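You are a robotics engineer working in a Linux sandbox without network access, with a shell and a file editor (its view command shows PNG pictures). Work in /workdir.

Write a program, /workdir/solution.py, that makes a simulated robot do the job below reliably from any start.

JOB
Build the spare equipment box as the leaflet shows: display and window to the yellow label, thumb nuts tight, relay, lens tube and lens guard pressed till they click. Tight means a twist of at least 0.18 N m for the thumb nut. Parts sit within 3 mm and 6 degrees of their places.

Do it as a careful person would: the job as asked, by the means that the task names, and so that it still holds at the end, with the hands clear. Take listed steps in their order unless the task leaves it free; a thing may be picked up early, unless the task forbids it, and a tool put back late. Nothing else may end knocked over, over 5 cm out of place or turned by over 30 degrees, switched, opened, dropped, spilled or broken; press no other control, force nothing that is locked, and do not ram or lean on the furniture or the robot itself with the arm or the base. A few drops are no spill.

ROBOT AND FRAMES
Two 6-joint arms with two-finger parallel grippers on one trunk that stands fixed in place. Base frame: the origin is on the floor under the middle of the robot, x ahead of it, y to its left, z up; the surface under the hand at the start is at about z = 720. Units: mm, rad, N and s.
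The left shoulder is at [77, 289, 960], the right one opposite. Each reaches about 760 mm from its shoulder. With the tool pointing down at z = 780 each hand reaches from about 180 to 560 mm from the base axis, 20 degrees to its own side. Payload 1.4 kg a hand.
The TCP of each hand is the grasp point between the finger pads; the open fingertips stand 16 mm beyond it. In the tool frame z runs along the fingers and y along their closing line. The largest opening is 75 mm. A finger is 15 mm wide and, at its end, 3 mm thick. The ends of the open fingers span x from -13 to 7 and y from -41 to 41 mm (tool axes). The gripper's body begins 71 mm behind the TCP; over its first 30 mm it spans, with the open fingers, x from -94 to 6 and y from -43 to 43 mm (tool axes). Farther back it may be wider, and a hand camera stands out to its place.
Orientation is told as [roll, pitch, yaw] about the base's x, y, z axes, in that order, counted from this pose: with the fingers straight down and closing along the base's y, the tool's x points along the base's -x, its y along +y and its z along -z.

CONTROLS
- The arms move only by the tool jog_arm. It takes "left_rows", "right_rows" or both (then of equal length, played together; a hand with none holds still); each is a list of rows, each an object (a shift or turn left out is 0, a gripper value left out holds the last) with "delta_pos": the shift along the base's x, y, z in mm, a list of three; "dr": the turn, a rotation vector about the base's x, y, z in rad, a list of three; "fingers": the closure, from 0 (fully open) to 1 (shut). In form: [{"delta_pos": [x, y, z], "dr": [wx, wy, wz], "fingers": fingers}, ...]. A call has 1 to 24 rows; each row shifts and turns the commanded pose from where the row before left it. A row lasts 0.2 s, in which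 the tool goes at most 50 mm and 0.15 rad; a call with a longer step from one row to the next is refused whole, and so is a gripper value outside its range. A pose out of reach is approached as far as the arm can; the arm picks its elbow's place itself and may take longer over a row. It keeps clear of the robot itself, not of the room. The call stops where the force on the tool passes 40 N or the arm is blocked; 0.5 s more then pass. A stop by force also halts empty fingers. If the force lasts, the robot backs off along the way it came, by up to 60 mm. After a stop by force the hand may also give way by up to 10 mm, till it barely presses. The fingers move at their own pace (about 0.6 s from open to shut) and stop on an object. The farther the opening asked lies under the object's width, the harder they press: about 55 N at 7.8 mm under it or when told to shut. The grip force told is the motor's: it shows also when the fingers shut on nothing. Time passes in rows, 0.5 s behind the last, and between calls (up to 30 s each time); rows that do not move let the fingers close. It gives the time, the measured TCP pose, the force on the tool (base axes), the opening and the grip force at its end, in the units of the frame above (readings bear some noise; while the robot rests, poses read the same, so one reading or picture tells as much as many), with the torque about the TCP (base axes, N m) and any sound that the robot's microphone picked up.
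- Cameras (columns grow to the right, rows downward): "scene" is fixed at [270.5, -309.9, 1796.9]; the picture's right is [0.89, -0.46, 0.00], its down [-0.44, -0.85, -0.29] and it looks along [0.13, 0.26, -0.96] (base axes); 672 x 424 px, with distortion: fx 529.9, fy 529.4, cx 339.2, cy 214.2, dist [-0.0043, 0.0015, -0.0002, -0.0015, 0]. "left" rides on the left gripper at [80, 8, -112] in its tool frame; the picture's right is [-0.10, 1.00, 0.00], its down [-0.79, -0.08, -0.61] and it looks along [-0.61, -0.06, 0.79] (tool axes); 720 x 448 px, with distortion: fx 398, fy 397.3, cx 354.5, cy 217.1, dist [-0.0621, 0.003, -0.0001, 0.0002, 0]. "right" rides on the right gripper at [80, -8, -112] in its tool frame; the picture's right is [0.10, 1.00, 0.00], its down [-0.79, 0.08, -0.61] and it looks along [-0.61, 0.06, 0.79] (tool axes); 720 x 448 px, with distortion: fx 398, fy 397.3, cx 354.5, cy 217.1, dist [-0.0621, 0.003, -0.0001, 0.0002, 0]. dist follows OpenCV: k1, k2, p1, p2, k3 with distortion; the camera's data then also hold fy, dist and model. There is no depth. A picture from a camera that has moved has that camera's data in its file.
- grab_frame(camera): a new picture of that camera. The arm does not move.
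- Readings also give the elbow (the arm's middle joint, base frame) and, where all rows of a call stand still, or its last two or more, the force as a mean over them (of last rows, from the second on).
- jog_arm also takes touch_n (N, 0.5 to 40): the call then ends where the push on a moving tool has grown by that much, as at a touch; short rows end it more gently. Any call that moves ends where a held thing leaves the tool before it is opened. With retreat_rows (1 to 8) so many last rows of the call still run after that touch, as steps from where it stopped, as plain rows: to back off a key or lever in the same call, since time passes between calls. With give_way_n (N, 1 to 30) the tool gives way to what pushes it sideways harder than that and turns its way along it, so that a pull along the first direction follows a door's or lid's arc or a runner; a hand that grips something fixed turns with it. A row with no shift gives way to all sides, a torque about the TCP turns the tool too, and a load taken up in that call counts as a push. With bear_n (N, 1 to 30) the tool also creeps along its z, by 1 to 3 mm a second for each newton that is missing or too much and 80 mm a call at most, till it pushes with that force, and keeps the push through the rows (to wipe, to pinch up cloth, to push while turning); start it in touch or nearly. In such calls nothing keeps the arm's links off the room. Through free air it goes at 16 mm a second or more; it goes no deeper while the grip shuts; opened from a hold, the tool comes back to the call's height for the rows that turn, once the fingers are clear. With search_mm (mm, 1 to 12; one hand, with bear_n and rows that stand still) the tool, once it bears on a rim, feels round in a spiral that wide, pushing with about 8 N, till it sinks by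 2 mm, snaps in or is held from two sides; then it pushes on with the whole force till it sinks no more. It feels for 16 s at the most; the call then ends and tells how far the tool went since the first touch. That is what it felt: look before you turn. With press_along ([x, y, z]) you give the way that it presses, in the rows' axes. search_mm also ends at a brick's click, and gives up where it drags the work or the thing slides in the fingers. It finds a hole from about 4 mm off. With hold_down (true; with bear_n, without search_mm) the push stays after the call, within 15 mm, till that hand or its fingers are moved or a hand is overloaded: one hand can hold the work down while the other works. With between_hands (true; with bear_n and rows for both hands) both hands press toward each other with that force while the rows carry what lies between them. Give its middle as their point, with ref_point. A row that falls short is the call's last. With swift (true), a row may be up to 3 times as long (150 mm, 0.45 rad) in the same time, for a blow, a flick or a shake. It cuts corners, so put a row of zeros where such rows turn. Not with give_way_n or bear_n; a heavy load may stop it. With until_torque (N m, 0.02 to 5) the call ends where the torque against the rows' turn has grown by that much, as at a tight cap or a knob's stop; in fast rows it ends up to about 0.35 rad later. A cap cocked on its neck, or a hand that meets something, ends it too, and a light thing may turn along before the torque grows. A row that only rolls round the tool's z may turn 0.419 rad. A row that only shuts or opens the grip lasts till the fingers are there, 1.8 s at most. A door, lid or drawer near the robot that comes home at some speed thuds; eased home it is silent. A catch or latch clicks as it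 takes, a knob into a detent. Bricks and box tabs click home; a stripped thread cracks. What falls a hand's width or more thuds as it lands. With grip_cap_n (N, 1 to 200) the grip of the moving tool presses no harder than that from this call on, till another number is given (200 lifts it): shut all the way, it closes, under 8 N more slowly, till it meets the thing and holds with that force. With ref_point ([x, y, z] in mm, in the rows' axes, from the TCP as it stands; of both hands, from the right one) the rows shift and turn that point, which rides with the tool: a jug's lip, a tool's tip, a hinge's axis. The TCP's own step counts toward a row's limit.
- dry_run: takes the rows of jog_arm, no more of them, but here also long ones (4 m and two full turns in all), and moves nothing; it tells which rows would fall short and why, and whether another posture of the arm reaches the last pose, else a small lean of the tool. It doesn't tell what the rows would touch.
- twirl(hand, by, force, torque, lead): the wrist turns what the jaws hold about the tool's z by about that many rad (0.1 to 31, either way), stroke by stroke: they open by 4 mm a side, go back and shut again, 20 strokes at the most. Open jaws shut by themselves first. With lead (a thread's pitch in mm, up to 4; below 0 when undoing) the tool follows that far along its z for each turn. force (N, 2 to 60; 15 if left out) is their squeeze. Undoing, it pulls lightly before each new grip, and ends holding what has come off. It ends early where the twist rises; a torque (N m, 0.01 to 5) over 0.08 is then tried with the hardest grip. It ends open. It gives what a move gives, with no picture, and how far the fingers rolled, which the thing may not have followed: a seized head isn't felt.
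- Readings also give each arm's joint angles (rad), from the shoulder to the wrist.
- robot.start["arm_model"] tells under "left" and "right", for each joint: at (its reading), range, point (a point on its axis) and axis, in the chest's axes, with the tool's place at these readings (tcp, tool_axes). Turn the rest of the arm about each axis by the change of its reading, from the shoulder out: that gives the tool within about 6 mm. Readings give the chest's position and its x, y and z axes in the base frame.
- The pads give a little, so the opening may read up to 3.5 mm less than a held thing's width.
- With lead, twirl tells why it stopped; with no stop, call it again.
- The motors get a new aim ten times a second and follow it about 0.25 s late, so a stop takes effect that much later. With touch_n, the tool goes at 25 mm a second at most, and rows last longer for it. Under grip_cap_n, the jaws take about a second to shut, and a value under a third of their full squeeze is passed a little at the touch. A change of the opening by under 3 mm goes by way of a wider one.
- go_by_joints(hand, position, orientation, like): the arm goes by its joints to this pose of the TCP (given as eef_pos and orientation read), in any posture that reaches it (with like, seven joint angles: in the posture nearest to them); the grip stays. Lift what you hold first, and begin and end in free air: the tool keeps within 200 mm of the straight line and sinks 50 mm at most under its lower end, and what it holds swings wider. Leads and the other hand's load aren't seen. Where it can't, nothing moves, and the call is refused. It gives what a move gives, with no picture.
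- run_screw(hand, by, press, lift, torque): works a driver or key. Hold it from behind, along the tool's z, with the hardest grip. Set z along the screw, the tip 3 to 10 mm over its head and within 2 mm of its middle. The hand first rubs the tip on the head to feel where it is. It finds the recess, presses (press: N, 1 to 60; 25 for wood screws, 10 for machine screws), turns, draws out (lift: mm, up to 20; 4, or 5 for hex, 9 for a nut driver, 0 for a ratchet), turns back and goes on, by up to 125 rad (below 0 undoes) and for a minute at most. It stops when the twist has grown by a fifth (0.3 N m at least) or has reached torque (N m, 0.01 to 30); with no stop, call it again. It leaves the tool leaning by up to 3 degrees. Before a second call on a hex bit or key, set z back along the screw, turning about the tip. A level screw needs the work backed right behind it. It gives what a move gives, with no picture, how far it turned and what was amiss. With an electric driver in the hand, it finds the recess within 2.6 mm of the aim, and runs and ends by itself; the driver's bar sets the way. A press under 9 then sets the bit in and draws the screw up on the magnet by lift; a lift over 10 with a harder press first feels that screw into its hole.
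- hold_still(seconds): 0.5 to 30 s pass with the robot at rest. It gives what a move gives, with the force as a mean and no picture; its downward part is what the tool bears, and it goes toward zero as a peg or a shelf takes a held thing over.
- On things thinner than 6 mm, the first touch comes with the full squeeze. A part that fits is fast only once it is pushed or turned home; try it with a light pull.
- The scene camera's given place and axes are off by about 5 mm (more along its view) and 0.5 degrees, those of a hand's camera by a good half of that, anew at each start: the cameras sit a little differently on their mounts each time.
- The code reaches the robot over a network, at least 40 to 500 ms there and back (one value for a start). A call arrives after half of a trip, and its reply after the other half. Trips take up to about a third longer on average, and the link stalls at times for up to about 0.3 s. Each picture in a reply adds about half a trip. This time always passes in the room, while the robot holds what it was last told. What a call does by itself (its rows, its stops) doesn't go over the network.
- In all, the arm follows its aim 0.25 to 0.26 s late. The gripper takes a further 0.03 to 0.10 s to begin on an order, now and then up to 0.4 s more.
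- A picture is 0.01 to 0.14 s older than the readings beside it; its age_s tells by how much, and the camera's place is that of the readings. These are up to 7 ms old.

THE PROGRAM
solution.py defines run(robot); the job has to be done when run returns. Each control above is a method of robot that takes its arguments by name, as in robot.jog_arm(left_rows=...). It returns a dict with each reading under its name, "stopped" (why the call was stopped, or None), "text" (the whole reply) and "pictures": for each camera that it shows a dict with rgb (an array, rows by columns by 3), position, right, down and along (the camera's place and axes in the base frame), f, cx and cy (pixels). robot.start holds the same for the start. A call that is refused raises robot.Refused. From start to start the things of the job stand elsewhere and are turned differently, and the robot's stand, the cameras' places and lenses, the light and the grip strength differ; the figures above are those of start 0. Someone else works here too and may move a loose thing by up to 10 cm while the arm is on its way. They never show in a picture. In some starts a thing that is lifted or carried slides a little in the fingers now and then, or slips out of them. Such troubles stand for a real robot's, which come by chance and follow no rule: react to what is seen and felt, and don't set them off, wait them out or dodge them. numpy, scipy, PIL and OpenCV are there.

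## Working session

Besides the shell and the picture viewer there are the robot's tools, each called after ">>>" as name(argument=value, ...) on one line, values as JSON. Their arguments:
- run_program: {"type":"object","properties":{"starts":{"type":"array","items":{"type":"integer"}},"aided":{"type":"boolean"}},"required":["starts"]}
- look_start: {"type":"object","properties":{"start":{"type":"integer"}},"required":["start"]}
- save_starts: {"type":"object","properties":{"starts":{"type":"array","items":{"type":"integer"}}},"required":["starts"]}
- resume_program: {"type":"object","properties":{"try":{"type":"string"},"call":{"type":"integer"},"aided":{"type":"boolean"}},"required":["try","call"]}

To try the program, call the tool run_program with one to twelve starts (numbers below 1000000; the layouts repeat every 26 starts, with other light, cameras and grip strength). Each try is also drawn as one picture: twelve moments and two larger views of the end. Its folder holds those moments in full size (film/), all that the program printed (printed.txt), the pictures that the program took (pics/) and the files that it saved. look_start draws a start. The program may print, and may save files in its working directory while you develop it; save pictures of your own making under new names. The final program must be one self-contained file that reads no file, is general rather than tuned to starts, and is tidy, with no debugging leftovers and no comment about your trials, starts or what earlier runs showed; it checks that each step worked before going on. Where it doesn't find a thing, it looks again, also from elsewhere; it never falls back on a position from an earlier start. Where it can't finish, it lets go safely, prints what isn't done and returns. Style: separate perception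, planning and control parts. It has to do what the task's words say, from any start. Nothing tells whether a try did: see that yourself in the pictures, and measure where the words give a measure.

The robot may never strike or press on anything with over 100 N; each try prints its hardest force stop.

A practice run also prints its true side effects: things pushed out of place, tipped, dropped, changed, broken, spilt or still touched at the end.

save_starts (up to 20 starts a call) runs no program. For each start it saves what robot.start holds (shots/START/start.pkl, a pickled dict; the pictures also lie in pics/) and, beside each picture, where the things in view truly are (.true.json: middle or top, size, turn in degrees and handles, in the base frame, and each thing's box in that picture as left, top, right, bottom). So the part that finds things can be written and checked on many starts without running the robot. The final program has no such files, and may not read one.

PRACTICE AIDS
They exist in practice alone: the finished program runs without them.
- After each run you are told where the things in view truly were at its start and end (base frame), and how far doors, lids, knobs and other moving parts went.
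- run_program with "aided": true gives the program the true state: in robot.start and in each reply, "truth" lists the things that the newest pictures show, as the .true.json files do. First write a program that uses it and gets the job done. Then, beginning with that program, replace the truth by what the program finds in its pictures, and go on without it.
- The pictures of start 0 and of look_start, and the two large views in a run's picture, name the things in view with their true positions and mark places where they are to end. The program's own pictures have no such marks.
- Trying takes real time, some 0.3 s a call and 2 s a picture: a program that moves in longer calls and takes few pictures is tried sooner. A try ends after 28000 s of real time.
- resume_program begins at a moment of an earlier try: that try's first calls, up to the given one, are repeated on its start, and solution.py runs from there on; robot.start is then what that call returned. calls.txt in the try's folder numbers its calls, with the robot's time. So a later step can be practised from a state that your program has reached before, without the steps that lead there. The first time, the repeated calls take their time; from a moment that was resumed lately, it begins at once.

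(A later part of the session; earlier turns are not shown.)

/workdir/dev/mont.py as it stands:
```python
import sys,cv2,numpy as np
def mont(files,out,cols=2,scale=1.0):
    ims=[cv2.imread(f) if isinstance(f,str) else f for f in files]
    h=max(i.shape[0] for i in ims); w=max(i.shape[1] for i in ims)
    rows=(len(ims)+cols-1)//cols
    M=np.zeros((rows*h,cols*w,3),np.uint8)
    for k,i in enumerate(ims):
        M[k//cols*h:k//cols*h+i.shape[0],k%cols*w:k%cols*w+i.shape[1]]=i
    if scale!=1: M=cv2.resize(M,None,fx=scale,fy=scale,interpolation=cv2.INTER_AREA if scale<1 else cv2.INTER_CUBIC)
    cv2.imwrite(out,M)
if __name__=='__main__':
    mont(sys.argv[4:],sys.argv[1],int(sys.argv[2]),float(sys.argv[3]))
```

```bash
cd /workdir; cat src/l_grips.py; cat src/k_room.py
```

```text
# ======================================================================================
# Planning: grips
# ======================================================================================

@dataclass(frozen=True)
class Hold:
    """Where a part can be pinched. The fingers stay above `floor` and go `ahead` of the point `at`.

    `across` is their closing line, if only one fits."""
    width: float
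    floor: float
    across: float = None
    at: tuple = (0.0, 0.0)
    cost: float = 0.0
    ahead: float = 0.0


ALONG_X, ALONG_Y = 0.0, np.pi / 2
HOLDS = {
    "damper": [Hold(20, 3.5)],
    "sleeve": [Hold(14, 22), Hold(14, 31, cost=0.5)],
    "nut": [Hold(25, 4.5)],
    "cell": [Hold(14, 14)],
    "drier": [Hold(18, 14)],
    "relay": [Hold(18, 14, ALONG_Y), Hold(24, 14, ALONG_X, ahead=3.5)],
    "tube": [Hold(16, 7)],
    "guard": [Hold(26, 3.5)],
    "gauge": [Hold(39.5, 18, ALONG_Y)],
    "plate": [Hold(46.7, 6.5, ALONG_Y, GAUGE_SEAT), Hold(23.4, 6.5, at=DRIER_SEAT, cost=3),
              Hold(19.6, 6.5, at=CELL_SEAT, cost=3), Hold(3.5, 6.5, ALONG_X, (-36.8, -26.0), 5), Hold(3.5, 6.5, ALONG_X, (36.8, -26.0), 5)],
    "hood": [Hold(14, 53, ALONG_Y, (0.0, HOOD_HANDLE_Y)), Hold(44, 53, ALONG_X, (0.0, HOOD_HANDLE_Y), cost=0.5)],
    "bracket": [Hold(5, 27, at=stud) for stud in STUDS],
}
SPARE_HOLDS = {"gauge": [Hold(69.3, 18, ALONG_X, cost=2), Hold(9.5, 37, cost=5)]}
ORIENTED = ("plate", "gauge", "hood")
TILTS = np.radians([0, 10, 20, 28, 35, 41, 46, *range(50, 69, 2)])
BUILD_TILTS = TILTS[:1]
# Tilts a quarter turn apart at which both the camera and the gripper's body clear the table.
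TIPPED = {np.radians(a): np.radians(b) for a, b in ((52, -38), (-38, 52))}
LOWEST_PINCH = 11.5
NUT_REST, NUT_PITCH, NUT_OPENING = 6.0, 1.0, 35.0
HEADINGS = np.radians(np.arange(-105, 106, 15))
# For a part that can't be taken otherwise: how deep the fingers go at the least, their tilts and their headings.
ALL_ROUND = [*TILTS, *-TILTS[1:5]], np.radians(np.arange(-112, 113, 8))
FAR_OUT = np.radians(np.arange(50, 70)), np.radians(np.arange(-24, 25, 3))
LAST_RESORTS = [(9.0, *ALL_ROUND), (9.0, *FAR_OUT), (7.0, *FAR_OUT), (5.5, *FAR_OUT)]
PICK_GAPS, RELEASE_GAPS = (10.0, 6.5, 4.0), (5.0, 3.0)


@dataclass
class Grip:
    """A hand's way to hold a part at one pose. `clear` is how far the hand must rise to be over the part."""
    side: str
    hold: Hold
    tilt: float
    heading: float
    pose: Pose
    tool: Pose
    opening: float
    clear: float
    blockers: set
    cost: float
    key: tuple


def holds_at(kind, pose):
    """The frame in which a part at this pose has its holds, and the holds. The frame leans as the part does."""
    if not toppled(pose):
        return pose, HOLDS[kind]
    level = levelled(kind, pose)
    on_head = level.lean > 2
    x, y, _ = level.R[:, 0 if on_head else 2]
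    frame = upright(*footing(kind, level), np.arctan2(y, x))
    length, width, height = np.ptp(frame.inv()(level(SHAPES[kind].corners)), axis=0)
    floor = max(height / 2, LOWEST_PINCH) - 9.5
    holds = [Hold(width, floor)] if on_head and HOLDS[kind][0].across is None else [
        Hold(width, floor, ALONG_Y), Hold(length, floor, ALONG_X, cost=0 if on_head else 4)]
    return pose @ level.inv() @ frame, [hold for hold in holds if hold.width < FULL_OPENING - 4]


def grip_tool(hold, frame, heading, tilt):
    lean = tipping(UP, frame.R[:, 2]) if frame.lean > 1e-3 else np.eye(3)
    axes = lean @ tool_axes(heading, tilt)
    height = hold.floor + 7 * np.cos(tilt) + 6.5 * abs(np.sin(tilt))
    return Pose(frame((*hold.at, height)) + lean @ rot_z(heading)[:, 0] * hold.ahead - axes @ PINCH, axes)


def make_grip(belief, room, thing, pose, side, hold, heading, tilt, tool, gaps, rise):
    """This grip with its best opening, or None if the arm can't take it and rise from it.

    Two grips with the same key hold a part in the same way."""
    joints = [joints_for(belief, side, tool.raised(z)) for z in (0, rise)]
    if any(q is None for q in joints):
        return None
    bend = min(q[2] for q in joints) - STRAIGHT_ELBOW
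    cost = hold.cost + 3 * abs(tilt) + 0.3 * joints[0][5] ** 2 + abs(joints[0][4]) + 6 * max(0.55 - bend, 0)
    key = side, hold, tilt, round(np.degrees(heading - pose.yaw)) % 360 if thing.kind in ORIENTED else 0
    clear = pose(thing.shape.corners)[:, 2].max() - tool(one_finger())[:, 2].min() + 4
    if hand_touches(side, tool, hold.width + 3, thing.shape, pose):
        return None
    best, when_shut = None, room.blockers(tool(finger_points(hold.width)), FINGER_MARGIN)
    for number, gap in enumerate(gaps):
        opening = min(hold.width + 2 * gap, FULL_OPENING)
        blockers = room.hand_blockers(side, tool, opening) | when_shut
        if FIXED not in blockers and not hand_touches(side, tool, opening, thing.shape, pose):
            hindrance = 10 * len(blockers) + np.sqrt(room.clutter.grazed(tool(finger_points(opening))))
            grip = Grip(side, hold, tilt, heading, pose, tool, opening, clear, blockers, cost + number + hindrance, key)
            best = grip if best is None or grip.cost < best.cost else best
            if not hindrance:
                break
    return best


def headings_for(side, hold, frame, turns=HEADINGS):
    if hold.across is None:
        return polar_of(side, frame((*hold.at, 0)))[0] + turns
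    return frame.yaw + hold.across + np.array([-1, 1]) * np.pi / 2


def grips_with(belief, room, thing, pose, holds, tilts, gaps, rise, turns=HEADINGS, most=3):
    """The grips with these holds, the best first: for each heading, the first tilts that the arm can take."""
    frame, grips = holds_at(thing.kind, pose)[0], []
    for side, hold in itertools.product(SIDES, holds):
        for heading in headings_for(side, hold, frame, turns):
            made = (make_grip(belief, room, thing, pose, side, hold, heading, tilt, grip_tool(hold, frame, heading, tilt), gaps, rise)
                    for tilt in tilts)
            grips += itertools.islice(filter(None, made), most)
    return sorted(grips, key=lambda grip: grip.cost)


def grips_at(belief, room, thing, pose, tilts=TILTS, gaps=PICK_GAPS, rise=50.0):
    """The plain grips that can take the part at this pose or leave it there, the best first."""
    return grips_with(belief, room, thing, pose, holds_at(thing.kind, pose)[1], tilts, gaps, rise)


def can_be_freed(grip):
    return all(other.where == "table" and other.kind != "bracket" for other in grip.blockers)


def picks_for(belief, room, thing):
    """The grips that can take a part where it is, the best first.

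    One that is hemmed in, or at the end of the arm's reach, is tried in more ways and with the very fingertips."""
    pose = belief.pose(thing)
    frame, holds = holds_at(thing.kind, pose)
    holds = holds + ([] if toppled(pose) else SPARE_HOLDS.get(thing.kind, []))
    top = frame.inv()(pose(thing.shape.hulls[0]))[:, 2].max()
    grips = grips_at(belief, room, thing, pose)
    for depth, tilts, turns in LAST_RESORTS:
        if any(map(can_be_freed, grips)):
            break
        tips = [replace(hold, floor=max(hold.floor, top - depth), ahead=-2.0) for hold in holds]
        grips = grips_with(belief, room, thing, pose, holds if thing.kind in ORIENTED else tips, tilts, PICK_GAPS, 30.0, turns, None)
    return grips


def tipping_grips(belief, room, thing, pose):
    """The grips with which a toppled part can be tipped a quarter turn towards upright, the best first."""
    frame, holds = holds_at(thing.kind, pose)
    grips = []
    for side, hold, tilt in itertools.product(SIDES, holds, TIPPED):
        for heading in headings_for(side, hold, frame):
            tool = grip_tool(hold, frame, heading, tilt)
            quarter = tool_axes(heading, TIPPED[tilt]) @ tool.R.T
            after = head_up(thing.kind, resting(thing.kind, quarter @ pose.R, np.zeros(3)))
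            if after.lean < levelled(thing.kind, pose).lean - 0.7:
                tool = tool.shifted(max(LOWEST_PINCH - after(thing.shape.middle)[2], 0) * quarter[2])
                grips.append(make_grip(belief, room, thing, pose, side, hold, heading, tilt, tool, PICK_GAPS, 40.0))
    return sorted(filter(None, grips), key=lambda grip: grip.cost)


def followed(grip, pose):
    """The tool's pose for a grip when the part is at this pose instead of the planned one."""
    if grip.hold.across is None:
        return grip.tool.shifted(pose((*grip.hold.at, 0)) - grip.pose((*grip.hold.at, 0)))
    return pose @ grip.pose.inv() @ grip.tool


def nut_tool(side, pose, angle):
    """The tool's pose on a nut, rolled by an angle from the arm's bearing."""
    return grip_tool(HOLDS["nut"][0], pose.raised(0.5), polar_of(side, pose.p)[0] + angle, 0.0)


def roll_angle(side, tool, pose):
    """The angle by which a tool on a nut is rolled from the arm's bearing."""
    return wrap(np.arctan2(-tool.R[1, 0], -tool.R[0, 0]) - polar_of(side, pose.p)[0])


def can_roll(belief, side, pose, angle):
    joints = joints_for(belief, side, nut_tool(side, pose.raised(NUT_REST), angle))
    return joints is not None and joints[2] > STRAIGHT_ELBOW + 0.2


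def roll_range(belief, side, pose):
    """The least and the greatest angle to which the hand can roll round a nut at this pose."""
    def limit(angles):
        return max(itertools.takewhile(lambda angle: can_roll(belief, side, pose, angle), angles), key=abs, default=angles[0])

    return limit(np.linspace(-0.4, -1.6, 13)), limit(np.linspace(0.4, 1.6, 13))


def best_by_key(grips):
    return {grip.key: grip for grip in reversed(grips) if not grip.blockers}


# ======================================================================================
# Planning: carrying a part
# ======================================================================================

SPOT_GRID = Grid((230, -680), (710, 640), 12).points.reshape(-1, 2)
EASY_REACH, UPRIGHT_REACH = (260.0, 450.0), 462.0


@dataclass
class Move:
    """One hand takes a part with one grip and leaves it at a pose with the matching one."""
    thing: Thing
    pick: Grip
    place: Grip
    pose: Pose


def free_spots(room, thing, giver, takers, reserved, near, crowd=(), most=14):
    """Places on the table for a part, within the giver's reach and as near to a taker as may be.

    The way there from `near` had best not cross the clutter, and the spot be free of the small parts in `crowd`."""
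    radius, way = thing.shape.radius, SPOT_GRID - near[:2]
    spare = room.clearance(reserved)[floor_cells(SPOT_GRID)] - radius
    berth = room.clutter.berth[floor_cells(near[:2] + np.linspace(0, 1, 15)[:, None, None] * way)]
    reach = {side: np.linalg.norm(SPOT_GRID - ARM_BASE[side][:2], axis=1) for side in SIDES}
    awkward = {side: np.abs(r - np.clip(r, *EASY_REACH)) for side, r in reach.items()}
    cost = (np.minimum.reduce([awkward[side] for side in takers]) / 10 + awkward[giver] / 40
            + np.maximum(min(45, 900 / radius + 15) - spare, 0) / 5 + np.linalg.norm(way, axis=1) / 200
            + np.maximum(np.minimum(berth[0], radius + 15) - berth.min(0), 0) / 6
            + sum(1.5 * (np.linalg.norm(SPOT_GRID - place[:2], axis=1) < radius + 12) for place in crowd))
    spots = []
    for n in np.argsort(cost):
        if spare[n] > 10 and all(norm(SPOT_GRID[n] - spot) > 35 for spot in spots):
            spots.append(SPOT_GRID[n])
            if len(spots) == most:
                break
    return spots


def table_places(belief, room, thing, pick, spot, tilt):
    """The ways in which a part held with this grip can be put down at a spot with this tilt, the best first."""
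    load = pick.tool.inv() @ pick.pose
    for turn in sorted(HEADINGS, key=abs):
        heading = polar_of(pick.side, spot)[0] + turn
        there = resting(thing.kind, tool_axes(heading, tilt) @ load.R, np.array([*spot, TABLE_Z]))
        place = make_grip(belief, room, thing, there, pick.side, pick.hold, heading, tilt, there @ load.inv(), RELEASE_GAPS[:1], 50.0)
        if place and not place.blockers:
            yield Move(thing, pick, place, there)


def table_move(belief, room, thing, picks, suits=None, takers=SIDES, reserved=(), tipped=False):
    """A move with one of these grips to a free spot, and to a pose that suits what comes next; or None.

    For a large part, small ones may have to be cleared from that spot. A part that does not rest on the table may hide another."""
    pose, among = belief.pose(thing), room.tidied() if is_large(thing.kind) else room
    if thing.z > TABLE_Z + 3 or thing.lie is not None:
        reserved = [*reserved, pose(thing.shape.corners)]
    crowd = [place.p for other, place in room.poses.items() if other not in among.poses]
    for pick in sorted(best_by_key(picks).values(), key=lambda grip: grip.cost + 4 * (grip.side not in takers))[:5]:
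        for spot in free_spots(among, thing, pick.side, takers, reserved, pose.p, crowd):
            for move in table_places(belief, among, thing, pick, spot, TIPPED[pick.tilt] if tipped else pick.tilt):
                if suits is None or suits(among, head_up(thing.kind, move.pose)):
                    return move
                if pick.hold.across is None and thing.kind not in ORIENTED and not toppled(move.pose):
                    break
    return None


def in_the_way(room, move):
    """The parts that keep a part from being put down as planned."""
    floor = move.pose(move.thing.shape.skin) * (1, 1, 0) + (TABLE_Z + 6) * UP
    return (room.blockers(floor, BODY_MARGIN) | room.hand_blockers(move.place.side, move.place.tool, move.place.opening)) - {FIXED}


def return_move(belief, room, thing, grip):
    """The move that puts a held part on a free spot the way it was taken up; or else back where it was."""
    spots = free_spots(room, thing, grip.side, [grip.side], (), grip.pose.p, most=30)
    moves = (move for spot in spots for move in table_places(belief, room, thing, grip, spot, grip.tilt))
    return next(moves, Move(thing, grip, grip, grip.pose))


def landing(belief, room, move, load):
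    """The tool's pose that puts a held part down as planned; or leaning, if it has swung so far that the hand can't make up for it."""
    kind, place = move.thing.kind, move.place
    for share in (1, 0.5, 0):
        tool = resting(kind, between(place.tool @ load, move.pose, share).R, footing(kind, move.pose)) @ load.inv()
        if joints_for(belief, place.side, tool) is not None and FIXED not in room.hand_blockers(place.side, tool, place.opening):
            break
    return tool


def righting_move(belief, room, thing):
    """The next move towards standing a part up that leans or has toppled, or None; and the grips that were thought of."""
    def can_go_on(among, pose):
        return not toppled(pose) or best_by_key(tipping_grips(belief, among, thing, pose))

    move = table_move(belief, room, thing, tipping_grips(belief, room, thing, belief.pose(thing)), can_go_on, tipped=True)
    picks = picks_for(belief, room, thing)
    return move or table_move(belief, room, thing, picks, can_go_on) or table_move(belief, room, thing, picks), picks


def seating_move(belief, room, thing, pose, places):
    """The next move towards one of these grips on a seat at this pose, or None; and the grips that were thought of."""
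    def can_go_on(among, there):
        return (min(polar_of(side, there.p)[1] for side in takers) < UPRIGHT_REACH + 60
                and set(places) & set(best_by_key(grips_at(belief, among, thing, there, BUILD_TILTS))))

    picks, takers = picks_for(belief, room, thing), {grip.side for grip in places.values()}
    moves = [Move(thing, pick, places[key], pose) for key, pick in best_by_key(picks).items() if key in places]
    if moves:
        return min(moves, key=lambda move: move.pick.cost + move.place.cost), picks
    return places and table_move(belief, room, thing, picks, can_go_on, takers), picks


# ======================================================================================
# Planning: free space
# ======================================================================================

FIXED = "fixed"
ROBOT_BODY = [Box((-100, -425, 0), (170, 425, 155)), Cylinder(70, 0, 300, 60, 300), Cylinder(70, 0, 300, 60, -300)]
# Clearances: level, upright.
FINGER_MARGIN, BODY_MARGIN, TRAVEL_MARGIN = (2, 1.4), (7, 5), (16, 14)


def disc(radius):
    return cv2.getStructuringElement(cv2.MORPH_ELLIPSE, (2 * int(radius) + 1,) * 2)


def floor_cells(points):
    """Rows and columns on the floor's grid."""
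    cells = np.clip(np.round(FLOOR.cells(points)).astype(int), 0, np.array(FLOOR.size) - 1)
    return cells[..., 1], cells[..., 0]


def paint_hull(image, corners, value, grow=0):
    outline = cv2.convexHull(np.round(FLOOR.cells(corners) * 16).astype(np.int32))
    cv2.fillConvexPoly(image, outline, value, shift=4)
    if grow:
        cv2.polylines(image, [outline], True, value, 2 * grow, shift=4)


class Clutter:
    """What is not part of the job: how high it stands over the table, and where the table is bare.

    The rim of low clutter is mostly its blind side, so the fingers may go there if they have to."""

    def __init__(self, heights, bare):
        self.plain, self.bare = heights.astype(np.uint16), bare.copy()
        for solid in ROBOT_BODY:
            paint_hull(self.plain, solid.corners(), solid.corners()[:, 2].max())
        self.heights = {level: cv2.dilate(self.plain, disc(level)) for level, _ in (FINGER_MARGIN, BODY_MARGIN, TRAVEL_MARGIN)}
        self.with_rim = self.heights[FINGER_MARGIN[0]]
        self.heights[FINGER_MARGIN[0]] = np.where(self.with_rim > 50, self.with_rim, cv2.erode(self.plain, disc(7)))

    def grazed(self, points):
        """How many points lie in the clutter, its rim included."""
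        return int((points[:, 2] - FINGER_MARGIN[1] < TABLE_Z + self.with_rim[floor_cells(points)]).sum())

    def round(self, corners):
        """The clutter round a part with these corners. What the part covers lies lower than it does."""
        covered = np.zeros_like(self.bare)
        paint_hull(covered, corners, 1)
        return Clutter(self.plain * (1 - covered), self.bare) if self.plain[covered > 0].any() else self

    def berth(self):
        """For each cell, the distance to the nearest clutter that is more than a low rail."""
        return cv2.distanceTransform((self.plain < 50).astype(np.uint8), cv2.DIST_L2, 5)

    def rim(self):
        """Points along the outline of all that stands on the table."""
        outlines = cv2.findContours((self.with_rim > 0).astype(np.uint8), cv2.RETR_LIST, cv2.CHAIN_APPROX_NONE)[0]
        places = FLOOR.place(*np.vstack([np.zeros((1, 2))] + [outline[::8, 0] for outline in outlines]).T)
        return np.column_stack([places, np.full(len(places), TABLE_Z)])


class Room:
    """Height maps of the table with parts on it. What clears them also clears them from straight above."""

    def __init__(self, clutter, poses):
        self.clutter, self.poses = clutter, poses
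        hulls = [(pose(hull), thing) for thing, pose in poses.items() for hull in thing.shape.hulls]
        hulls.sort(key=lambda entry: entry[0][:, 2].max())
        self.owners = [FIXED] + [thing for _, thing in hulls]
        self.tops = np.array([TABLE_Z] + [corners[:, 2].max() for corners, _ in hulls])
        self.maps = {level: np.zeros(FLOOR.size[::-1], np.uint8) for level in clutter.heights}
        for (level, image), (number, (corners, _)) in itertools.product(self.maps.items(), enumerate(hulls, 1)):
            paint_hull(image, corners, number, level)

    def blockers(self, points, margin):
        """The parts that come within the margin of these points; FIXED stands for all else."""
        level, gap = margin
        cells, low = floor_cells(points), points[:, 2] - gap
        numbers = self.maps[level][cells]
        found = {self.owners[n] for n in np.unique(numbers[low < self.tops[numbers]])}
        return found | ({FIXED} if (low < TABLE_Z + self.clutter.heights[level][cells]).any() else set())

    def hand_blockers(self, side, tool, opening):
        return self.blockers(tool(finger_points(opening)), FINGER_MARGIN) | self.blockers(tool(body_points(side)), BODY_MARGIN)

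    def tidied(self):
        """The room without the small loose parts."""
        return Room(self.clutter, {thing: pose for thing, pose in self.poses.items() if thing.where == "built" or is_large(thing.kind)})

    def clearance(self, reserved=()):
        """For each cell, the distance to the nearest part, clutter, table edge or reserved hull."""
        free = (self.clutter.bare & (self.maps[FINGER_MARGIN[0]] == 0)).astype(np.uint8)
        for corners in reserved:
            paint_hull(free, corners, 0)
        return cv2.distanceTransform(free, cv2.DIST_L2, 5)


@functools.cache
def one_finger():
    points = []
    for z in np.concatenate([np.arange(FINGER_TIP, -20, -3), np.arange(-20, -66, -5)]):
        far, thick = (np.interp(-z, -FINGER[:, 0], FINGER[:, n]) for n in (1, 2))
        step = 3.5 if z > -20 else 6
        points += [(x, y, z) for x in np.linspace(far, FINGER_FRONT, int((FINGER_FRONT - far) / step) + 2)
                   for y in np.linspace(0, thick, int(thick / step) + 2)]
    return np.array(points)


def finger_points(opening):
    finger = one_finger() + (0, opening / 2, 0)
    return np.vstack([finger, finger * (1, -1, 1)])


@functools.cache
def body_points(side):
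    """Points on the gripper's body, the wrist, the camera's stalk and the camera."""
    x, y, _ = MOUNTS[side].p
    cube = MOUNTS[side](Box((-10, -10, -20), (10, 10, 0)).skin(10))
    boxes = Box((-94, -45, -101), (6, 45, -68)), Box((-84, -40, -205), (-4, 40, -101)), Box((0, y - 8, -140), (x, y + 8, -120))
    return np.vstack([cube, *(box.skin(12) for box in boxes)])


def hand_touches(side, tool, opening, shape, pose):
    """Whether the open hand comes too near to this one shape."""
    local = pose.inv() @ tool
    return (shape.distance(local(finger_points(opening))).min() < 1.2
            or shape.distance(local(body_points(side))).min() < 6)


# ======================================================================================
# Planning: paths
# ======================================================================================

def joints_for(belief, side, tool):
    """The joint readings at which the hand truly has this pose, or None if it can't."""
    found = belief.joints_at(side, tool)
    return found[1] if found and all(map(within_limits, found)) else None


def between(a, b, share):
    return Pose(a.p + share * (b.p - a.p), rot_of(share * vector_of(b.R @ a.R.T)) @ a.R)


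def lifted(belief, side, tool, level):
    """The pose raised to at least this level, and drawn in or out until the arm reaches it with no less ease."""
    bearing, _ = polar_of(side, tool.p)
    found = belief.joints_at(side, tool)
    if found and level <= tool.p[2]:
        return tool
    elbow = min(EASY_ELBOW, found[1][2] - 0.03) if found else EASY_ELBOW
    for back in sorted(range(-100, 200, 10), key=abs):
        raised = tool.raised(max(level - tool.p[2], 0)).shifted(rot_z(bearing) @ (-back, 0, 0))
        joints = joints_for(belief, side, raised)
        if joints is not None and joints[2] > elbow:
            return raised
    return None


def viewpoints(belief, point, distance=330.0, rolls=(0.0, 0.9, -0.9), tilt=0.0):
    """Sides and tool poses from which a point shows well above the fingers, those nearest to the tilt first."""
    found = []
    for side, roll in itertools.product(SIDES, rolls):
        for lean in sorted(np.arange(-0.15, 0.8, 0.075), key=lambda lean: abs(lean - tilt)):
            axes = tool_axes(polar_of(side, point)[0] + roll, lean)
            tool = Pose(point - axes @ (MOUNTS[side].p + distance * rot_y(-0.4)[:, 2]), axes)
            joints = joints_for(belief, side, tool)
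            if joints is not None and joints[2] > EASY_ELBOW and 200 < tool.p[0] < 640 and tool.p[2] > TABLE_Z + 125:
                found.append((abs(lean - tilt) + 0.1 * abs(roll), side, tool))
                break
    return [entry[1:] for entry in sorted(found, key=lambda entry: entry[0])]


def side_views(belief, pose):
    """Viewpoints from which a part's front or back shows, those that face it most squarely first."""
    views = viewpoints(belief, pose.p + 15 * UP, 300.0, (0.0, 0.7, -0.7, 1.4, -1.4), 0.3)
    return sorted(views, key=lambda view: -abs(unit(pose.inv()(view[1](MOUNTS[view[0]].p)))[1]))


def plan_route(belief, room, side, start, goal, opening, load=()):
    """The lowest clear way across: the poses over start and goal between which the joints turn evenly.

    load holds the corners of what is carried, in the tool's frame."""
    cloud = np.vstack([finger_points(opening)[::3], body_points(side)[::2], np.reshape(load, (-1, 3))])
    for level in np.arange(max(start.p[2], goal.p[2]) - 60, 1080, 15):
        ends = [lifted(belief, side, tool, level) for tool in (start, goal)]
        if None in ends:
            break
        a, b = (belief.joints_at(side, tool)[0] for tool in ends)
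        across = (belief.frame(side) @ forward(side, q) for q in np.linspace(a, b, int(np.abs(b - a).max() / 0.03) + 2))
        slanted = [between(tool, end, share) for tool, end in zip((start, goal), ends)
                   for share in (0.25, 0.5, 0.75) if norm(tool.p[:2] - end.p[:2]) > 1]
        if not (any(room.blockers(tool(cloud), TRAVEL_MARGIN) for tool in across)
                or any(room.blockers(tool(cloud), FINGER_MARGIN) for tool in slanted)):
            return ends
    return None
```

View /tmp/mock/17/end.png

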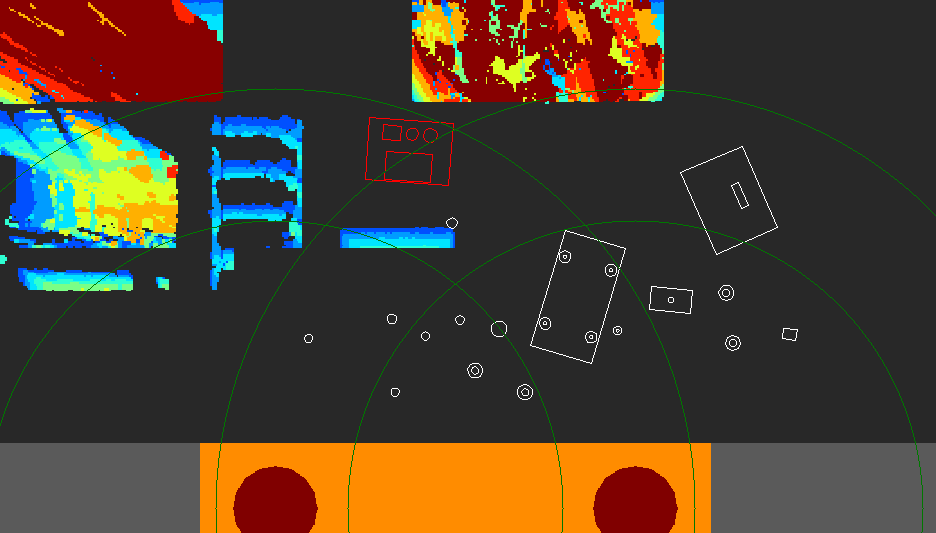

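```bash
cd /workdir; cat dev/m.py; cat dev/f.py; cat dev/lib.py | head -120
```

```text
# m.py experiment [-s(urvey for real)] [-p(ictures)] start... : runs the experiment on the mock; logs in /tmp/mock/N
exec(open('/workdir/dev/lib.py').read()); RESUME=None; HOOK=None
for f in ('harness','cheat','mock'): exec(compile(open(f'/workdir/dev/{f}.py').read(),f,'exec'))
if '-s' not in sys.argv: Watcher.survey=quick_survey
D.save='-p' in sys.argv
if '-1' in sys.argv: Builder.persist.__kwdefaults__['tries']=1
if '-b' in sys.argv: go_blind(); patch_look=lambda W:None
exec(compile(open(sys.argv[1]).read(),sys.argv[1],'exec'))
import shutil
for n in [int(a) for a in sys.argv[2:] if a[0]!='-']:
    shutil.rmtree(f'/tmp/mock/{n}',ignore_errors=True); os.makedirs(f'/tmp/mock/{n}'); os.chdir(f'/tmp/mock/{n}'); D.out=None; D.calls=D.npic=D.depth=0; D.troubles=[]; t0=time.process_time()
    M=mock_for(26+n%26,n); M.hook=HOOK; buf=io.StringIO(); sys.stdout=buf; run(M); sys.stdout=sys.__stdout__; out=buf.getvalue().split('\n')
    D.worker.refusal=None; open('end.z','wb').write(zlib.compress(dumps((D.worker,0)))); cv2.imwrite('end.png',plan_picture(D.worker,D.worker.todo[0].kind if D.worker.todo else None))
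    print(n,'built',sum(bool(t[2]) for t in M.things),'t',round(M.t),'cpu',round(time.process_time()-t0),M.events[:8],out[0].split('Not f')[0][:60] if 'Stopped' in out[0] else '',out[-2],flush=True)
trace_all()
def with_ck(name,tag):
    f=getattr(Builder,name)
    def g(self,*a):
        r=f(self,*a)
        if D.save: self.refusal,keep=None,self.refusal; self.stage=name; checkpoint(self,tag(*a)); self.refusal=keep
        return r
    setattr(Builder,name,g)
with_ck('survey',lambda:'survey'); with_ck('draw_bracket',lambda:'drawn'); with_ck('fit',lambda s:s.kind)
def run(robot):
    robot=Spy(robot)
    try:
        if RESUME:
            W=restore(robot); W.refusal=robot.Refused; Builder.survey=lambda s:None
            if W.stage=='fit': Builder.draw_bracket=lambda s:None; W.todo.pop(0)
        else: W=Builder(robot)
        D.worker=W; work(W)
    except Exception: note(traceback.format_exc()); print('CRASH',traceback.format_exc()[-300:])
    print(f'calls {D.calls} pics {D.npic} cpu {time.process_time():.0f} troubles',list(dict.fromkeys(D.troubles))[:12])
import glob,pickle,sys,os
os.environ['OPENBLAS_NUM_THREADS']='1'
sys.path.insert(0,'/workdir/dev')
for _f in sorted(glob.glob('/workdir/src/*.py')): exec(compile(open(_f).read(),_f,'exec'))
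from mont import mont
np.set_printoptions(precision=2,suppress=True,linewidth=170)
exec(open('/workdir/dev/util.py').read())
```

```bash
cd /workdir; cat src/n_leaflet.py src/m_drag.py; cat dev/util.py | head -120
```

```text
# ======================================================================================
# Planning: the leaflet
# ======================================================================================

@dataclass(frozen=True)
class Seat:
    """A part's place on another one, how far above it the two first meet, and how it is made fast."""
    kind: str
    base: str
    at: tuple
    entry: float
    finish: str = "rest"


LEAFLET = [
    [Seat("damper", "bracket", (x, y, 20.0), 82.0) for x, y in STUDS],
    [Seat("plate", "bracket", (0.0, 0.0, 35.0), 67.0)],
    [Seat("gauge", "plate", (*GAUGE_SEAT, 4.4), 9.0)],
    [Seat("relay", "plate", (*RELAY_SEAT, 4.4), 9.0, "click")],
    [Seat("cell", "plate", (*CELL_SEAT, 4.4), 10.0)],
    [Seat("drier", "plate", (*DRIER_SEAT, 4.4), 10.0)],
    [Seat("tube", "gauge", (0.0, 0.0, 35.4), 6.5, "click")],
    [Seat("sleeve", "bracket", (x, y, 39.5), 62.5) for x, y in STUDS],
    [Seat("hood", "bracket", (0.0, 0.0, HOOD_SEAT_Z), 16.5)],
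    [Seat("nut", "bracket", (x, y, 88.5), 13.5, "screw") for x, y in STUDS],
    [Seat("guard", "tube", (0.0, 0.0, 16.4), 7.5, "click")],
]


def seat_pose(belief, seat):
    return belief.pose(belief.of_kind(seat.base)[0]) @ Pose(seat.at)


def nearest_fit(kind, pose, yaw):
    """Of all turns in which the part sits right at this pose, the one nearest to yaw."""
    turn = 0.0 if kind in ORIENTED else yaw - pose.yaw
    return pose @ Pose(R=rot_z(turn - wrap(turn, np.pi) if kind == "relay" else turn))


def seats_for(belief, thing):
    """The poses at which a loose part would lie had it fallen into a seat of its kind."""
    seats = [seat for step in LEAFLET for seat in step if seat.kind == thing.kind and belief.of_kind(seat.base)[0] in belief.assembly()]
    return [seat_pose(belief, seat).raised(rise) for seat in seats if occupant(belief, seat) in (None, thing)
            for rise in ((0,) if seat.finish == "rest" else (0, 5))]


def occupant(belief, seat):
    """The part that stands in this seat, past its rim and turned the right way, or None."""
    goal = seat_pose(belief, seat)
    for thing in belief.of_kind(seat.kind):
        pose = belief.pose(thing)
        if (thing in belief.standing() and thing.lie is None and norm((pose.p - goal.p)[:2]) < 3.5 and -4 < pose.p[2] - goal.p[2] < seat.entry
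                and abs(wrap(pose.yaw - nearest_fit(seat.kind, goal, pose.yaw).yaw)) < 0.1):
            return thing
    return None


def seat_grips(belief, room, thing, seat, pose, rise):
    """By their keys, the grips with which a part can be held at this pose on its seat and made fast there."""
    grips = grips_at(belief, room, thing, pose, BUILD_TILTS, RELEASE_GAPS, rise)
    sides = [side for side in SIDES if seat.finish != "screw" or can_roll(belief, side, pose, 0.0)]
    return best_by_key([grip for grip in grips if grip.side in sides])


def next_move(belief, room_without, seat, pose):
    """The next move towards filling a seat at this pose, or None; the part it is about, and its grips."""
    options = []
    for thing in sorted((t for t in belief.of_kind(seat.kind) if t.where == "table"), key=lambda t: norm(belief.pose(t).p - pose.p)):
        room = room_without(thing)
        if thing.lie is None:
            move, picks = seating_move(belief, room, thing, pose, seat_grips(belief, room, thing, seat, pose, seat.entry + 25))
        else:
            move, picks = righting_move(belief, room, thing)
        options.append((move, thing, picks))
        if move and move.pose is pose:
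            return options[-1]
    return max(options, key=lambda option: (bool(option[0]), bool(option[2])))


# ======================================================================================
# Planning: drawing the bracket within reach
# ======================================================================================

NEAREST_STUD = 230.0
FRICTION_RADIUS = 72.0
DRAG_GRID = Grid((260, -420), (580, 420), 16).points.reshape(-1, 2)


@dataclass
class Drag:
    """A straight pull at one stud: the bracket's poses and the grips on the way, and the parts in the way."""
    poses: list
    grips: list
    blockers: set
    cost: float


def swept(poses):
    """The hulls that the bracket needs free on its way through these poses, and round the last one."""
    corners = [pose(SHAPES["bracket"].hulls[0] * (1.2, 1.35, 1)) for pose in poses]
    return [np.vstack(pair) for pair in zip(corners, corners[1:])] + [poses[-1](SHAPES["bracket"].hulls[0] * (1.2, 1.9, 1))]


def dragged(pose, stud, target, steps):
    """The bracket's poses while a stud is pulled straight to target; its middle trails behind."""
    arm = pose.R @ (*stud, 0)
    start = (pose.p + arm)[:2]
    way, shares = target - start, np.linspace(0, 1, steps)
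    course, length = np.arctan2(way[1], way[0]), norm(arm)
    lag = wrap(np.arctan2(arm[1], arm[0]) - course)
    lags = 2 * np.arctan(np.tan(lag / 2) * np.exp(-shares * norm(way) * length / (FRICTION_RADIUS ** 2 + length ** 2)))
    middles = start + np.outer(shares, way) - length * np.column_stack([np.cos(course + lags), np.sin(course + lags)])
    return [upright(x, y, pose.p[2], pose.yaw + a - lag) for (x, y), a in zip(middles, lags)] if abs(lag) < 1.7 else []


def site_cost(pose, parts, spare=0.0):
    """For each part, about how many extra moves it takes with the bracket here, and the cost of seats out of reach.

    parts holds each part's place and radius. The studs leave the fingers only two headings at the relay's seat."""
    points = pose([(x, y, 0) for x, y in [*STUDS, GAUGE_SEAT, (0, HOOD_HANDLE_Y), RELAY_SEAT]])[:, :2]
    bases = np.array([ARM_BASE[side][:2] for side in SIDES])
    beyond = np.linalg.norm(points[:, None] - bases, axis=-1) - UPRIGHT_REACH + spare
    able = beyond[4:].max(0) <= max(beyond[4:].max(0).min(), 0)
    distance = np.linalg.norm(parts[:, None, :2] - bases[able], axis=-1).min(1)
    moves = np.where(distance < 490, 0, np.where(distance < 620, 1, np.where(parts[:, 2] > 60, 5, 1.5)))
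    roll = min(abs(wrap(pose.yaw + heading - polar_of(side, points[-1])[0]))
               for side in itertools.compress(SIDES, able) for heading in (0, -np.pi / 2))
    short = max(beyond.min(1).max(), NEAREST_STUD + spare - points[:, 0].min(), 50 * (roll - 1.7) + spare)
    return moves, (50 + short if short > 0 else 0) + 2 * (not able.all())


def sweep_blockers(poses, points, owners):
    """The owners of the points that the bracket comes nearer to than it is, and nearer than is safe."""
    base, hit = SHAPES["bracket"].solids[0], np.zeros(len(points), bool)
    gaps = [base.distance(pose.inv()(points) * (1, 1, 0) + 10 * UP) for pose in poses]
    for pose, gap in zip(poses, gaps):
        hit |= gap < np.minimum(4 + 0.2 * norm(pose.p - poses[0].p), 18).clip(max=gaps[0] - 1)
    return set(owners[hit])


def drag_grips(belief, room, bracket, hold, poses):
    """The best grips, all with one tilt, that keep a stud in hand along these poses."""
    def grip(side, tilt, pose, turn, rise=90.0):
        heading = polar_of(side, pose((*hold.at, 0)))[0] + turn
        return make_grip(belief, room, bracket, pose, side, hold, heading, tilt, grip_tool(hold, pose, heading, tilt), PICK_GAPS[:1], rise)

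    def best_turn(side, tilt, pose):
        grips = {turn: grip(side, tilt, pose, turn) for turn in HEADINGS[2:-2]}
        return min((turn for turn in grips if grips[turn]), key=lambda turn: grips[turn].cost, default=None)

    for tilt, side in itertools.product(TILTS[:8], sorted(SIDES, key=lambda side: polar_of(side, poses[0].p)[1])):
        first = best_turn(side, tilt, poses[0])
        last = None if first is None else best_turn(side, tilt, poses[-1])
        if last is not None:
            grips = [grip(side, tilt, pose, turn, 0.0) for pose, turn in zip(poses, np.linspace(first, last, len(poses)))]
            if all(grips) and grips[0].cost < 3 * tilt + 1.5 + 10 * len(grips[0].blockers):
                return grips
    return None


def hemmed_in(belief, clutter, site):
    """The small parts that could not be taken with ease any more once the box stands at this pose."""
    room = Room(clutter, {belief.of_kind("bracket")[0]: site, belief.of_kind("hood")[0]: site.raised(HOOD_SEAT_Z)})
    near = [thing for thing in belief.standing() if thing.where == "table" and not is_large(thing.kind)
            and norm((belief.pose(thing).p - site.p)[:2]) < 170]
    return {thing for thing in near if not best_by_key(grips_at(belief, room, thing, belief.pose(thing), gaps=PICK_GAPS[:2]))}


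def plan_drag(belief, room, bracket):
    """The pull that saves the most work, or None if the bracket is best left where it is."""
    loose = [thing for thing in belief.standing() if thing.where == "table" and thing is not bracket]
    parts = np.array([(*belief.pose(thing).p[:2], thing.shape.radius) for thing in loose]).reshape(-1, 3)
    outlines = [belief.pose(thing)(thing.shape.edges(1e4 * UP, 8.0)[0]) for thing in loose] + [room.clutter.rim()]
    owners = np.repeat(np.array(loose + [FIXED], object), [len(outline) for outline in outlines])
    points, pose = np.vstack(outlines), belief.pose(bracket)
    pulls = []
    for hold, target in itertools.product(HOLDS["bracket"], DRAG_GRID - (40, 0)):
        ends = dragged(pose, hold.at, target, 2)
        if ends and (room.clutter.bare[floor_cells(ends[1](0.85 * bracket.shape.hulls[0]))]).all():
            moves, cost = site_cost(ends[1], parts, spare=10.0)
            pulls.append((cost + 1.5 + norm(ends[1].p - pose.p) / 200, moves, hold, target))
    pulls.sort(key=lambda pull: pull[0] + pull[1].sum())
    moves, cost = site_cost(pose, parts)
    drags = [Drag([], [], set(), cost + moves.sum())]
    for cost, moves, hold, target in pulls:
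        if cost + moves.sum() > drags[-1].cost:
            break
        poses = dragged(pose, hold.at, target, int(norm(target - pose((*hold.at, 0))[:2]) / 20) + 2)
        blockers = sweep_blockers(poses, points, owners)
        cost += sum(max(n, 4 if is_large(thing.kind) else 1.2) if thing in blockers else n for thing, n in zip(loose, moves))
        grips = FIXED not in blockers and cost < drags[-1].cost - 0.3 and drag_grips(belief, room, bracket, hold, poses)
        if grips:
            drags.append(Drag(poses, grips, blockers.union(*(grip.blockers for grip in grips)), cost))
    return drags[-1] if drags[-1].poses else None


NAMES={'stud bracket':'bracket','damper':'damper','spacer sleeve':'sleeve','carrier plate':'plate','spare gauge':'gauge','backup cell':'cell','drier cartridge':'drier','hood':'hood','thumb nut':'nut','relay':'relay','lens tube':'tube','lens guard':'guard'}
def nominal_mount(side):
    s=1 if side=='left' else -1
    right=np.array([-0.10*s,1,0]); along=np.array([-0.61,-0.06*s,0.79]); down=np.array([-0.79,-0.08*s,-0.61])
    return Pose(MOUNTS[side].p,Rotation.from_matrix(np.array([right,down,along]).T).as_matrix())
def truth_of(L):
    T={}
    for l in L:
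        for t in l['truth'] or []: T[(t['name'],tuple(t['centre']))]=t
    return [(NAMES[t['name']],upright(t['centre'][0],t['centre'][1],t['foot_top_z'][0],np.radians(t['yaw']))) for t in T.values()]
def pic_of(l):
    P=Picture(l['pic'],l['cam'],l['opening'])
    if l['cam']!='scene': mask_gripper(P,nominal_mount(l['cam']))
    return P
def draw(P,placed,z=1,blockers=(),gain=1.3,col=(0,0,255),im=None):
    if im is None:
        im=cv2.resize(cv2.convertScaleAbs(P.rgb[...,::-1].copy(),alpha=gain),None,fx=z,fy=z,interpolation=cv2.INTER_CUBIC)
    if placed:
      e=expected_edges(P,placed,blockers,spacing=3 if z>1 else 4)
      for u in e.pixels: cv2.circle(im,(int(((u[0]+.5)*z-.5)*16),int(((u[1]+.5)*z-.5)*16)),10 if z<3 else 16,col,-1,cv2.LINE_AA,4)
    return im
def true_pose(P,truth,verbose=False):
    placed=[(SHAPES[n],p) for n,p in truth if n in SHAPES]
    f=fit_edges(P,placed,P.pose.p,freedom_of(8,3.0))
    P.pose=f.move.inv()@P.pose
    f=fit_edges(P,placed,P.on_level(P.centre-[0,100],720),freedom_of(5,1.5))
    P.pose=f.move.inv()@P.pose
    return f
def plane(P,T,o,a,b,ra,rb,s=4,gain=1.5,grid=10):
    A,B=np.meshgrid(np.arange(*ra,1/s),np.arange(*rb,1/s))
    X=T(np.array(o)+A[...,None]*np.array(a)+B[...,None]*np.array(b))
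    im=cv2.convertScaleAbs(P.colours(P.project(X))[...,::-1].copy(),alpha=gain); ov=im.copy()
    for x in range(ra[0],ra[1],grid): cv2.line(ov,(int((x-ra[0])*s),0),(int((x-ra[0])*s),2000),(0,0,255) if x%50==0 else (0,255,255),1)
    for x in range(rb[0],rb[1],grid): cv2.line(ov,(0,int((x-rb[0])*s)),(2000,int((x-rb[0])*s)),(0,0,255) if x%50==0 else (0,255,255),1)
    im=cv2.addWeighted(im,0.6,ov,0.4,0)
    for x in range(ra[0],ra[1],2*grid): cv2.putText(im,str(x),(int((x-ra[0])*s),12),0,0.4,(255,0,255),1)
    for x in range(rb[0],rb[1],grid): cv2.putText(im,str(x),(0,int((x-rb[0])*s)),0,0.4,(255,0,255),1)
    return im
ex,ey,ez=np.eye(3)
def survey_log(s):
    f=sorted(glob.glob(f'/workdir/runs/01[012]_start{s}/log.pkl'))[-1]; st,L=pickle.load(open(f,'rb')); T=[]
    for l in L:
        for t in l['truth']:
            if t['name'] in NAMES and not any(k[0]==NAMES[t['name']] and norm(k[1].p[:2]-t['centre'][:2])<3 for k in T):
                T.append((NAMES[t['name']],upright(t['centre'][0],t['centre'][1],t['foot_top_z'][0],np.radians(t['yaw']))))
    return st,L,T
def survey_pics(s):
    st,L,T=survey_log(s); Ps=[]; tw={}
    for side in SIDES:
        pairs=[(told_camera(l['pic']),tool_of(side,l['o'])@MOUNTS[side]) for l in L[1:] if l['cam']==side]
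        tw[side]=np.median([[*(c.p-t.p),*vector_of(c.R@t.R.T)] for t,c in pairs],0)
    for l in L[1:]:
        side=l['cam']; t=told_camera(l['pic'])
        P=Picture(side,l['pic'],t.moved(tw[side],t.p)@MOUNTS[side].inv(),joints_of(side,l['o']),l['opening']); P.camera=side; mask_gripper(P,MOUNTS[side]); Ps.append(P)
    return st,MOUNTS,Ps,T,L[0]['pic']
def true_pics(s):
    st,told,Ps,T,S=survey_pics(s); poses,mean=pickle.load(open(f'/workdir/dev/cache/true{s}.pkl','rb'))
    for P,(p,R) in zip(Ps,poses): P.pose=Pose(p,R)
    return st,told,Ps,T,S
def crop(P,X,r,out=64):
    u=P.project(X); h=r*P.focal[0]/P.pose.inv()(X)[2]
    g=np.stack(np.meshgrid(np.linspace(-h,h,out),np.linspace(-h,h,out)),-1)+u
    return P.colours(g).astype(np.uint8)[...,::-1].copy()
def set_tables(Ps):
    for side in SIDES:
        c=table_colour([P for P in Ps if P.camera==side])
        for P in Ps:
            if P.camera==side: P.table=c
def load_looks(run):
    out=[]; f=open(f'/workdir/runs/{run}/looks.pkl','rb')
    while True:
        u=pickle.Unpickler(f); u.persistent_load=lambda n: None if n=='robot' else SHAPES[n[6:]] if n.startswith('shape:') else globals()[n]
        try: out.append(u.load())
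        except EOFError: return out
def look_pic(l):
    P=Picture.__new__(Picture); P.side,P.opening,P.joints=l['side'],l['opening'],l['joints']; P.rgb=cv2.imdecode(l['rgb'],1)
    P.focal,P.centre,P.dist=l['lens']; P.read,P.pose,P.tool,P.table=l['read'],l['pose'],l['tool'],l['table']
    P.free=np.ones(P.rgb.shape[:2],np.uint8); mask_gripper(P,l['mount']); return P
def load_ck(path):
    import zlib,io
    u=pickle.Unpickler(io.BytesIO(zlib.decompress(open(path,'rb').read()))); u.persistent_load=lambda n: None if n=='robot' else SHAPES[n[6:]] if n.startswith('shape:') else globals()[n]
    return u.load()[0]
def mapped(s):
    st,_,Ps,T,S=survey_pics(s); B=Belief(); poses,B.mean,th=pickle.load(open(f'/workdir/dev/cache/map{s}.pkl','rb'))
    for P in Ps: B.aim(P)
    set_tables(Ps)
    for P,(p,R) in zip(Ps,poses): P.pose=Pose(p,R)
    for t,(k,w,z) in zip(B.things,th): t.where,t.z=w,z
    return B,Ps,T
def plan_picture(W,mark=None,z=0.6):
    H=W.clutter.plain.astype(np.float32); B=W.belief
    im=cv2.applyColorMap(np.sqrt(H*230).clip(0,255).astype(np.uint8),cv2.COLORMAP_JET); im[H==0]=(90,90,90); im[W.clutter.bare>0]=(40,40,40); im=cv2.resize(im,None,fx=z,fy=z,interpolation=0)
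    for t in B.standing():
        for h in t.shape.hulls: cv2.polylines(im,[cv2.convexHull(np.round(FLOOR.cells(B.pose(t)(h))*z).astype(np.int32))],True,(0,0,255) if t.kind==mark and t.where=='table' else (255,255,255),1)
    for s in SIDES:
        for r in (480,700): cv2.circle(im,tuple((FLOOR.cells(ARM_BASE[s])*z).astype(int)),int(r*z),(0,120,0),1)
    return cv2.rotate(im,cv2.ROTATE_90_COUNTERCLOCKWISE)[:,::-1].copy()
def real_survey(run,first=0,n=30):
    "pictures of a scan as the program had them, and the truth"
    L=load_looks(run)[first:first+n]; Ps=[look_pic(l) for l in L]; T=[]; B=Belief()
    for l in L:
        for t in l['truth']:
            if t['name'] in NAMES and not any(k[0]==NAMES[t['name']] and norm(k[1].p[:2]-t['centre'][:2])<3 for k in T):
                T.append((NAMES[t['name']],upright(t['centre'][0],t['centre'][1],t['foot_top_z'][0],np.radians(t['yaw']))))
    for P in Ps: B.aim(P)
    tc={side:table_colour([p for p in Ps if p.side==side]) for side in SIDES}
    for P in Ps: P.table=tc[P.side]
    return B,Ps,T
```

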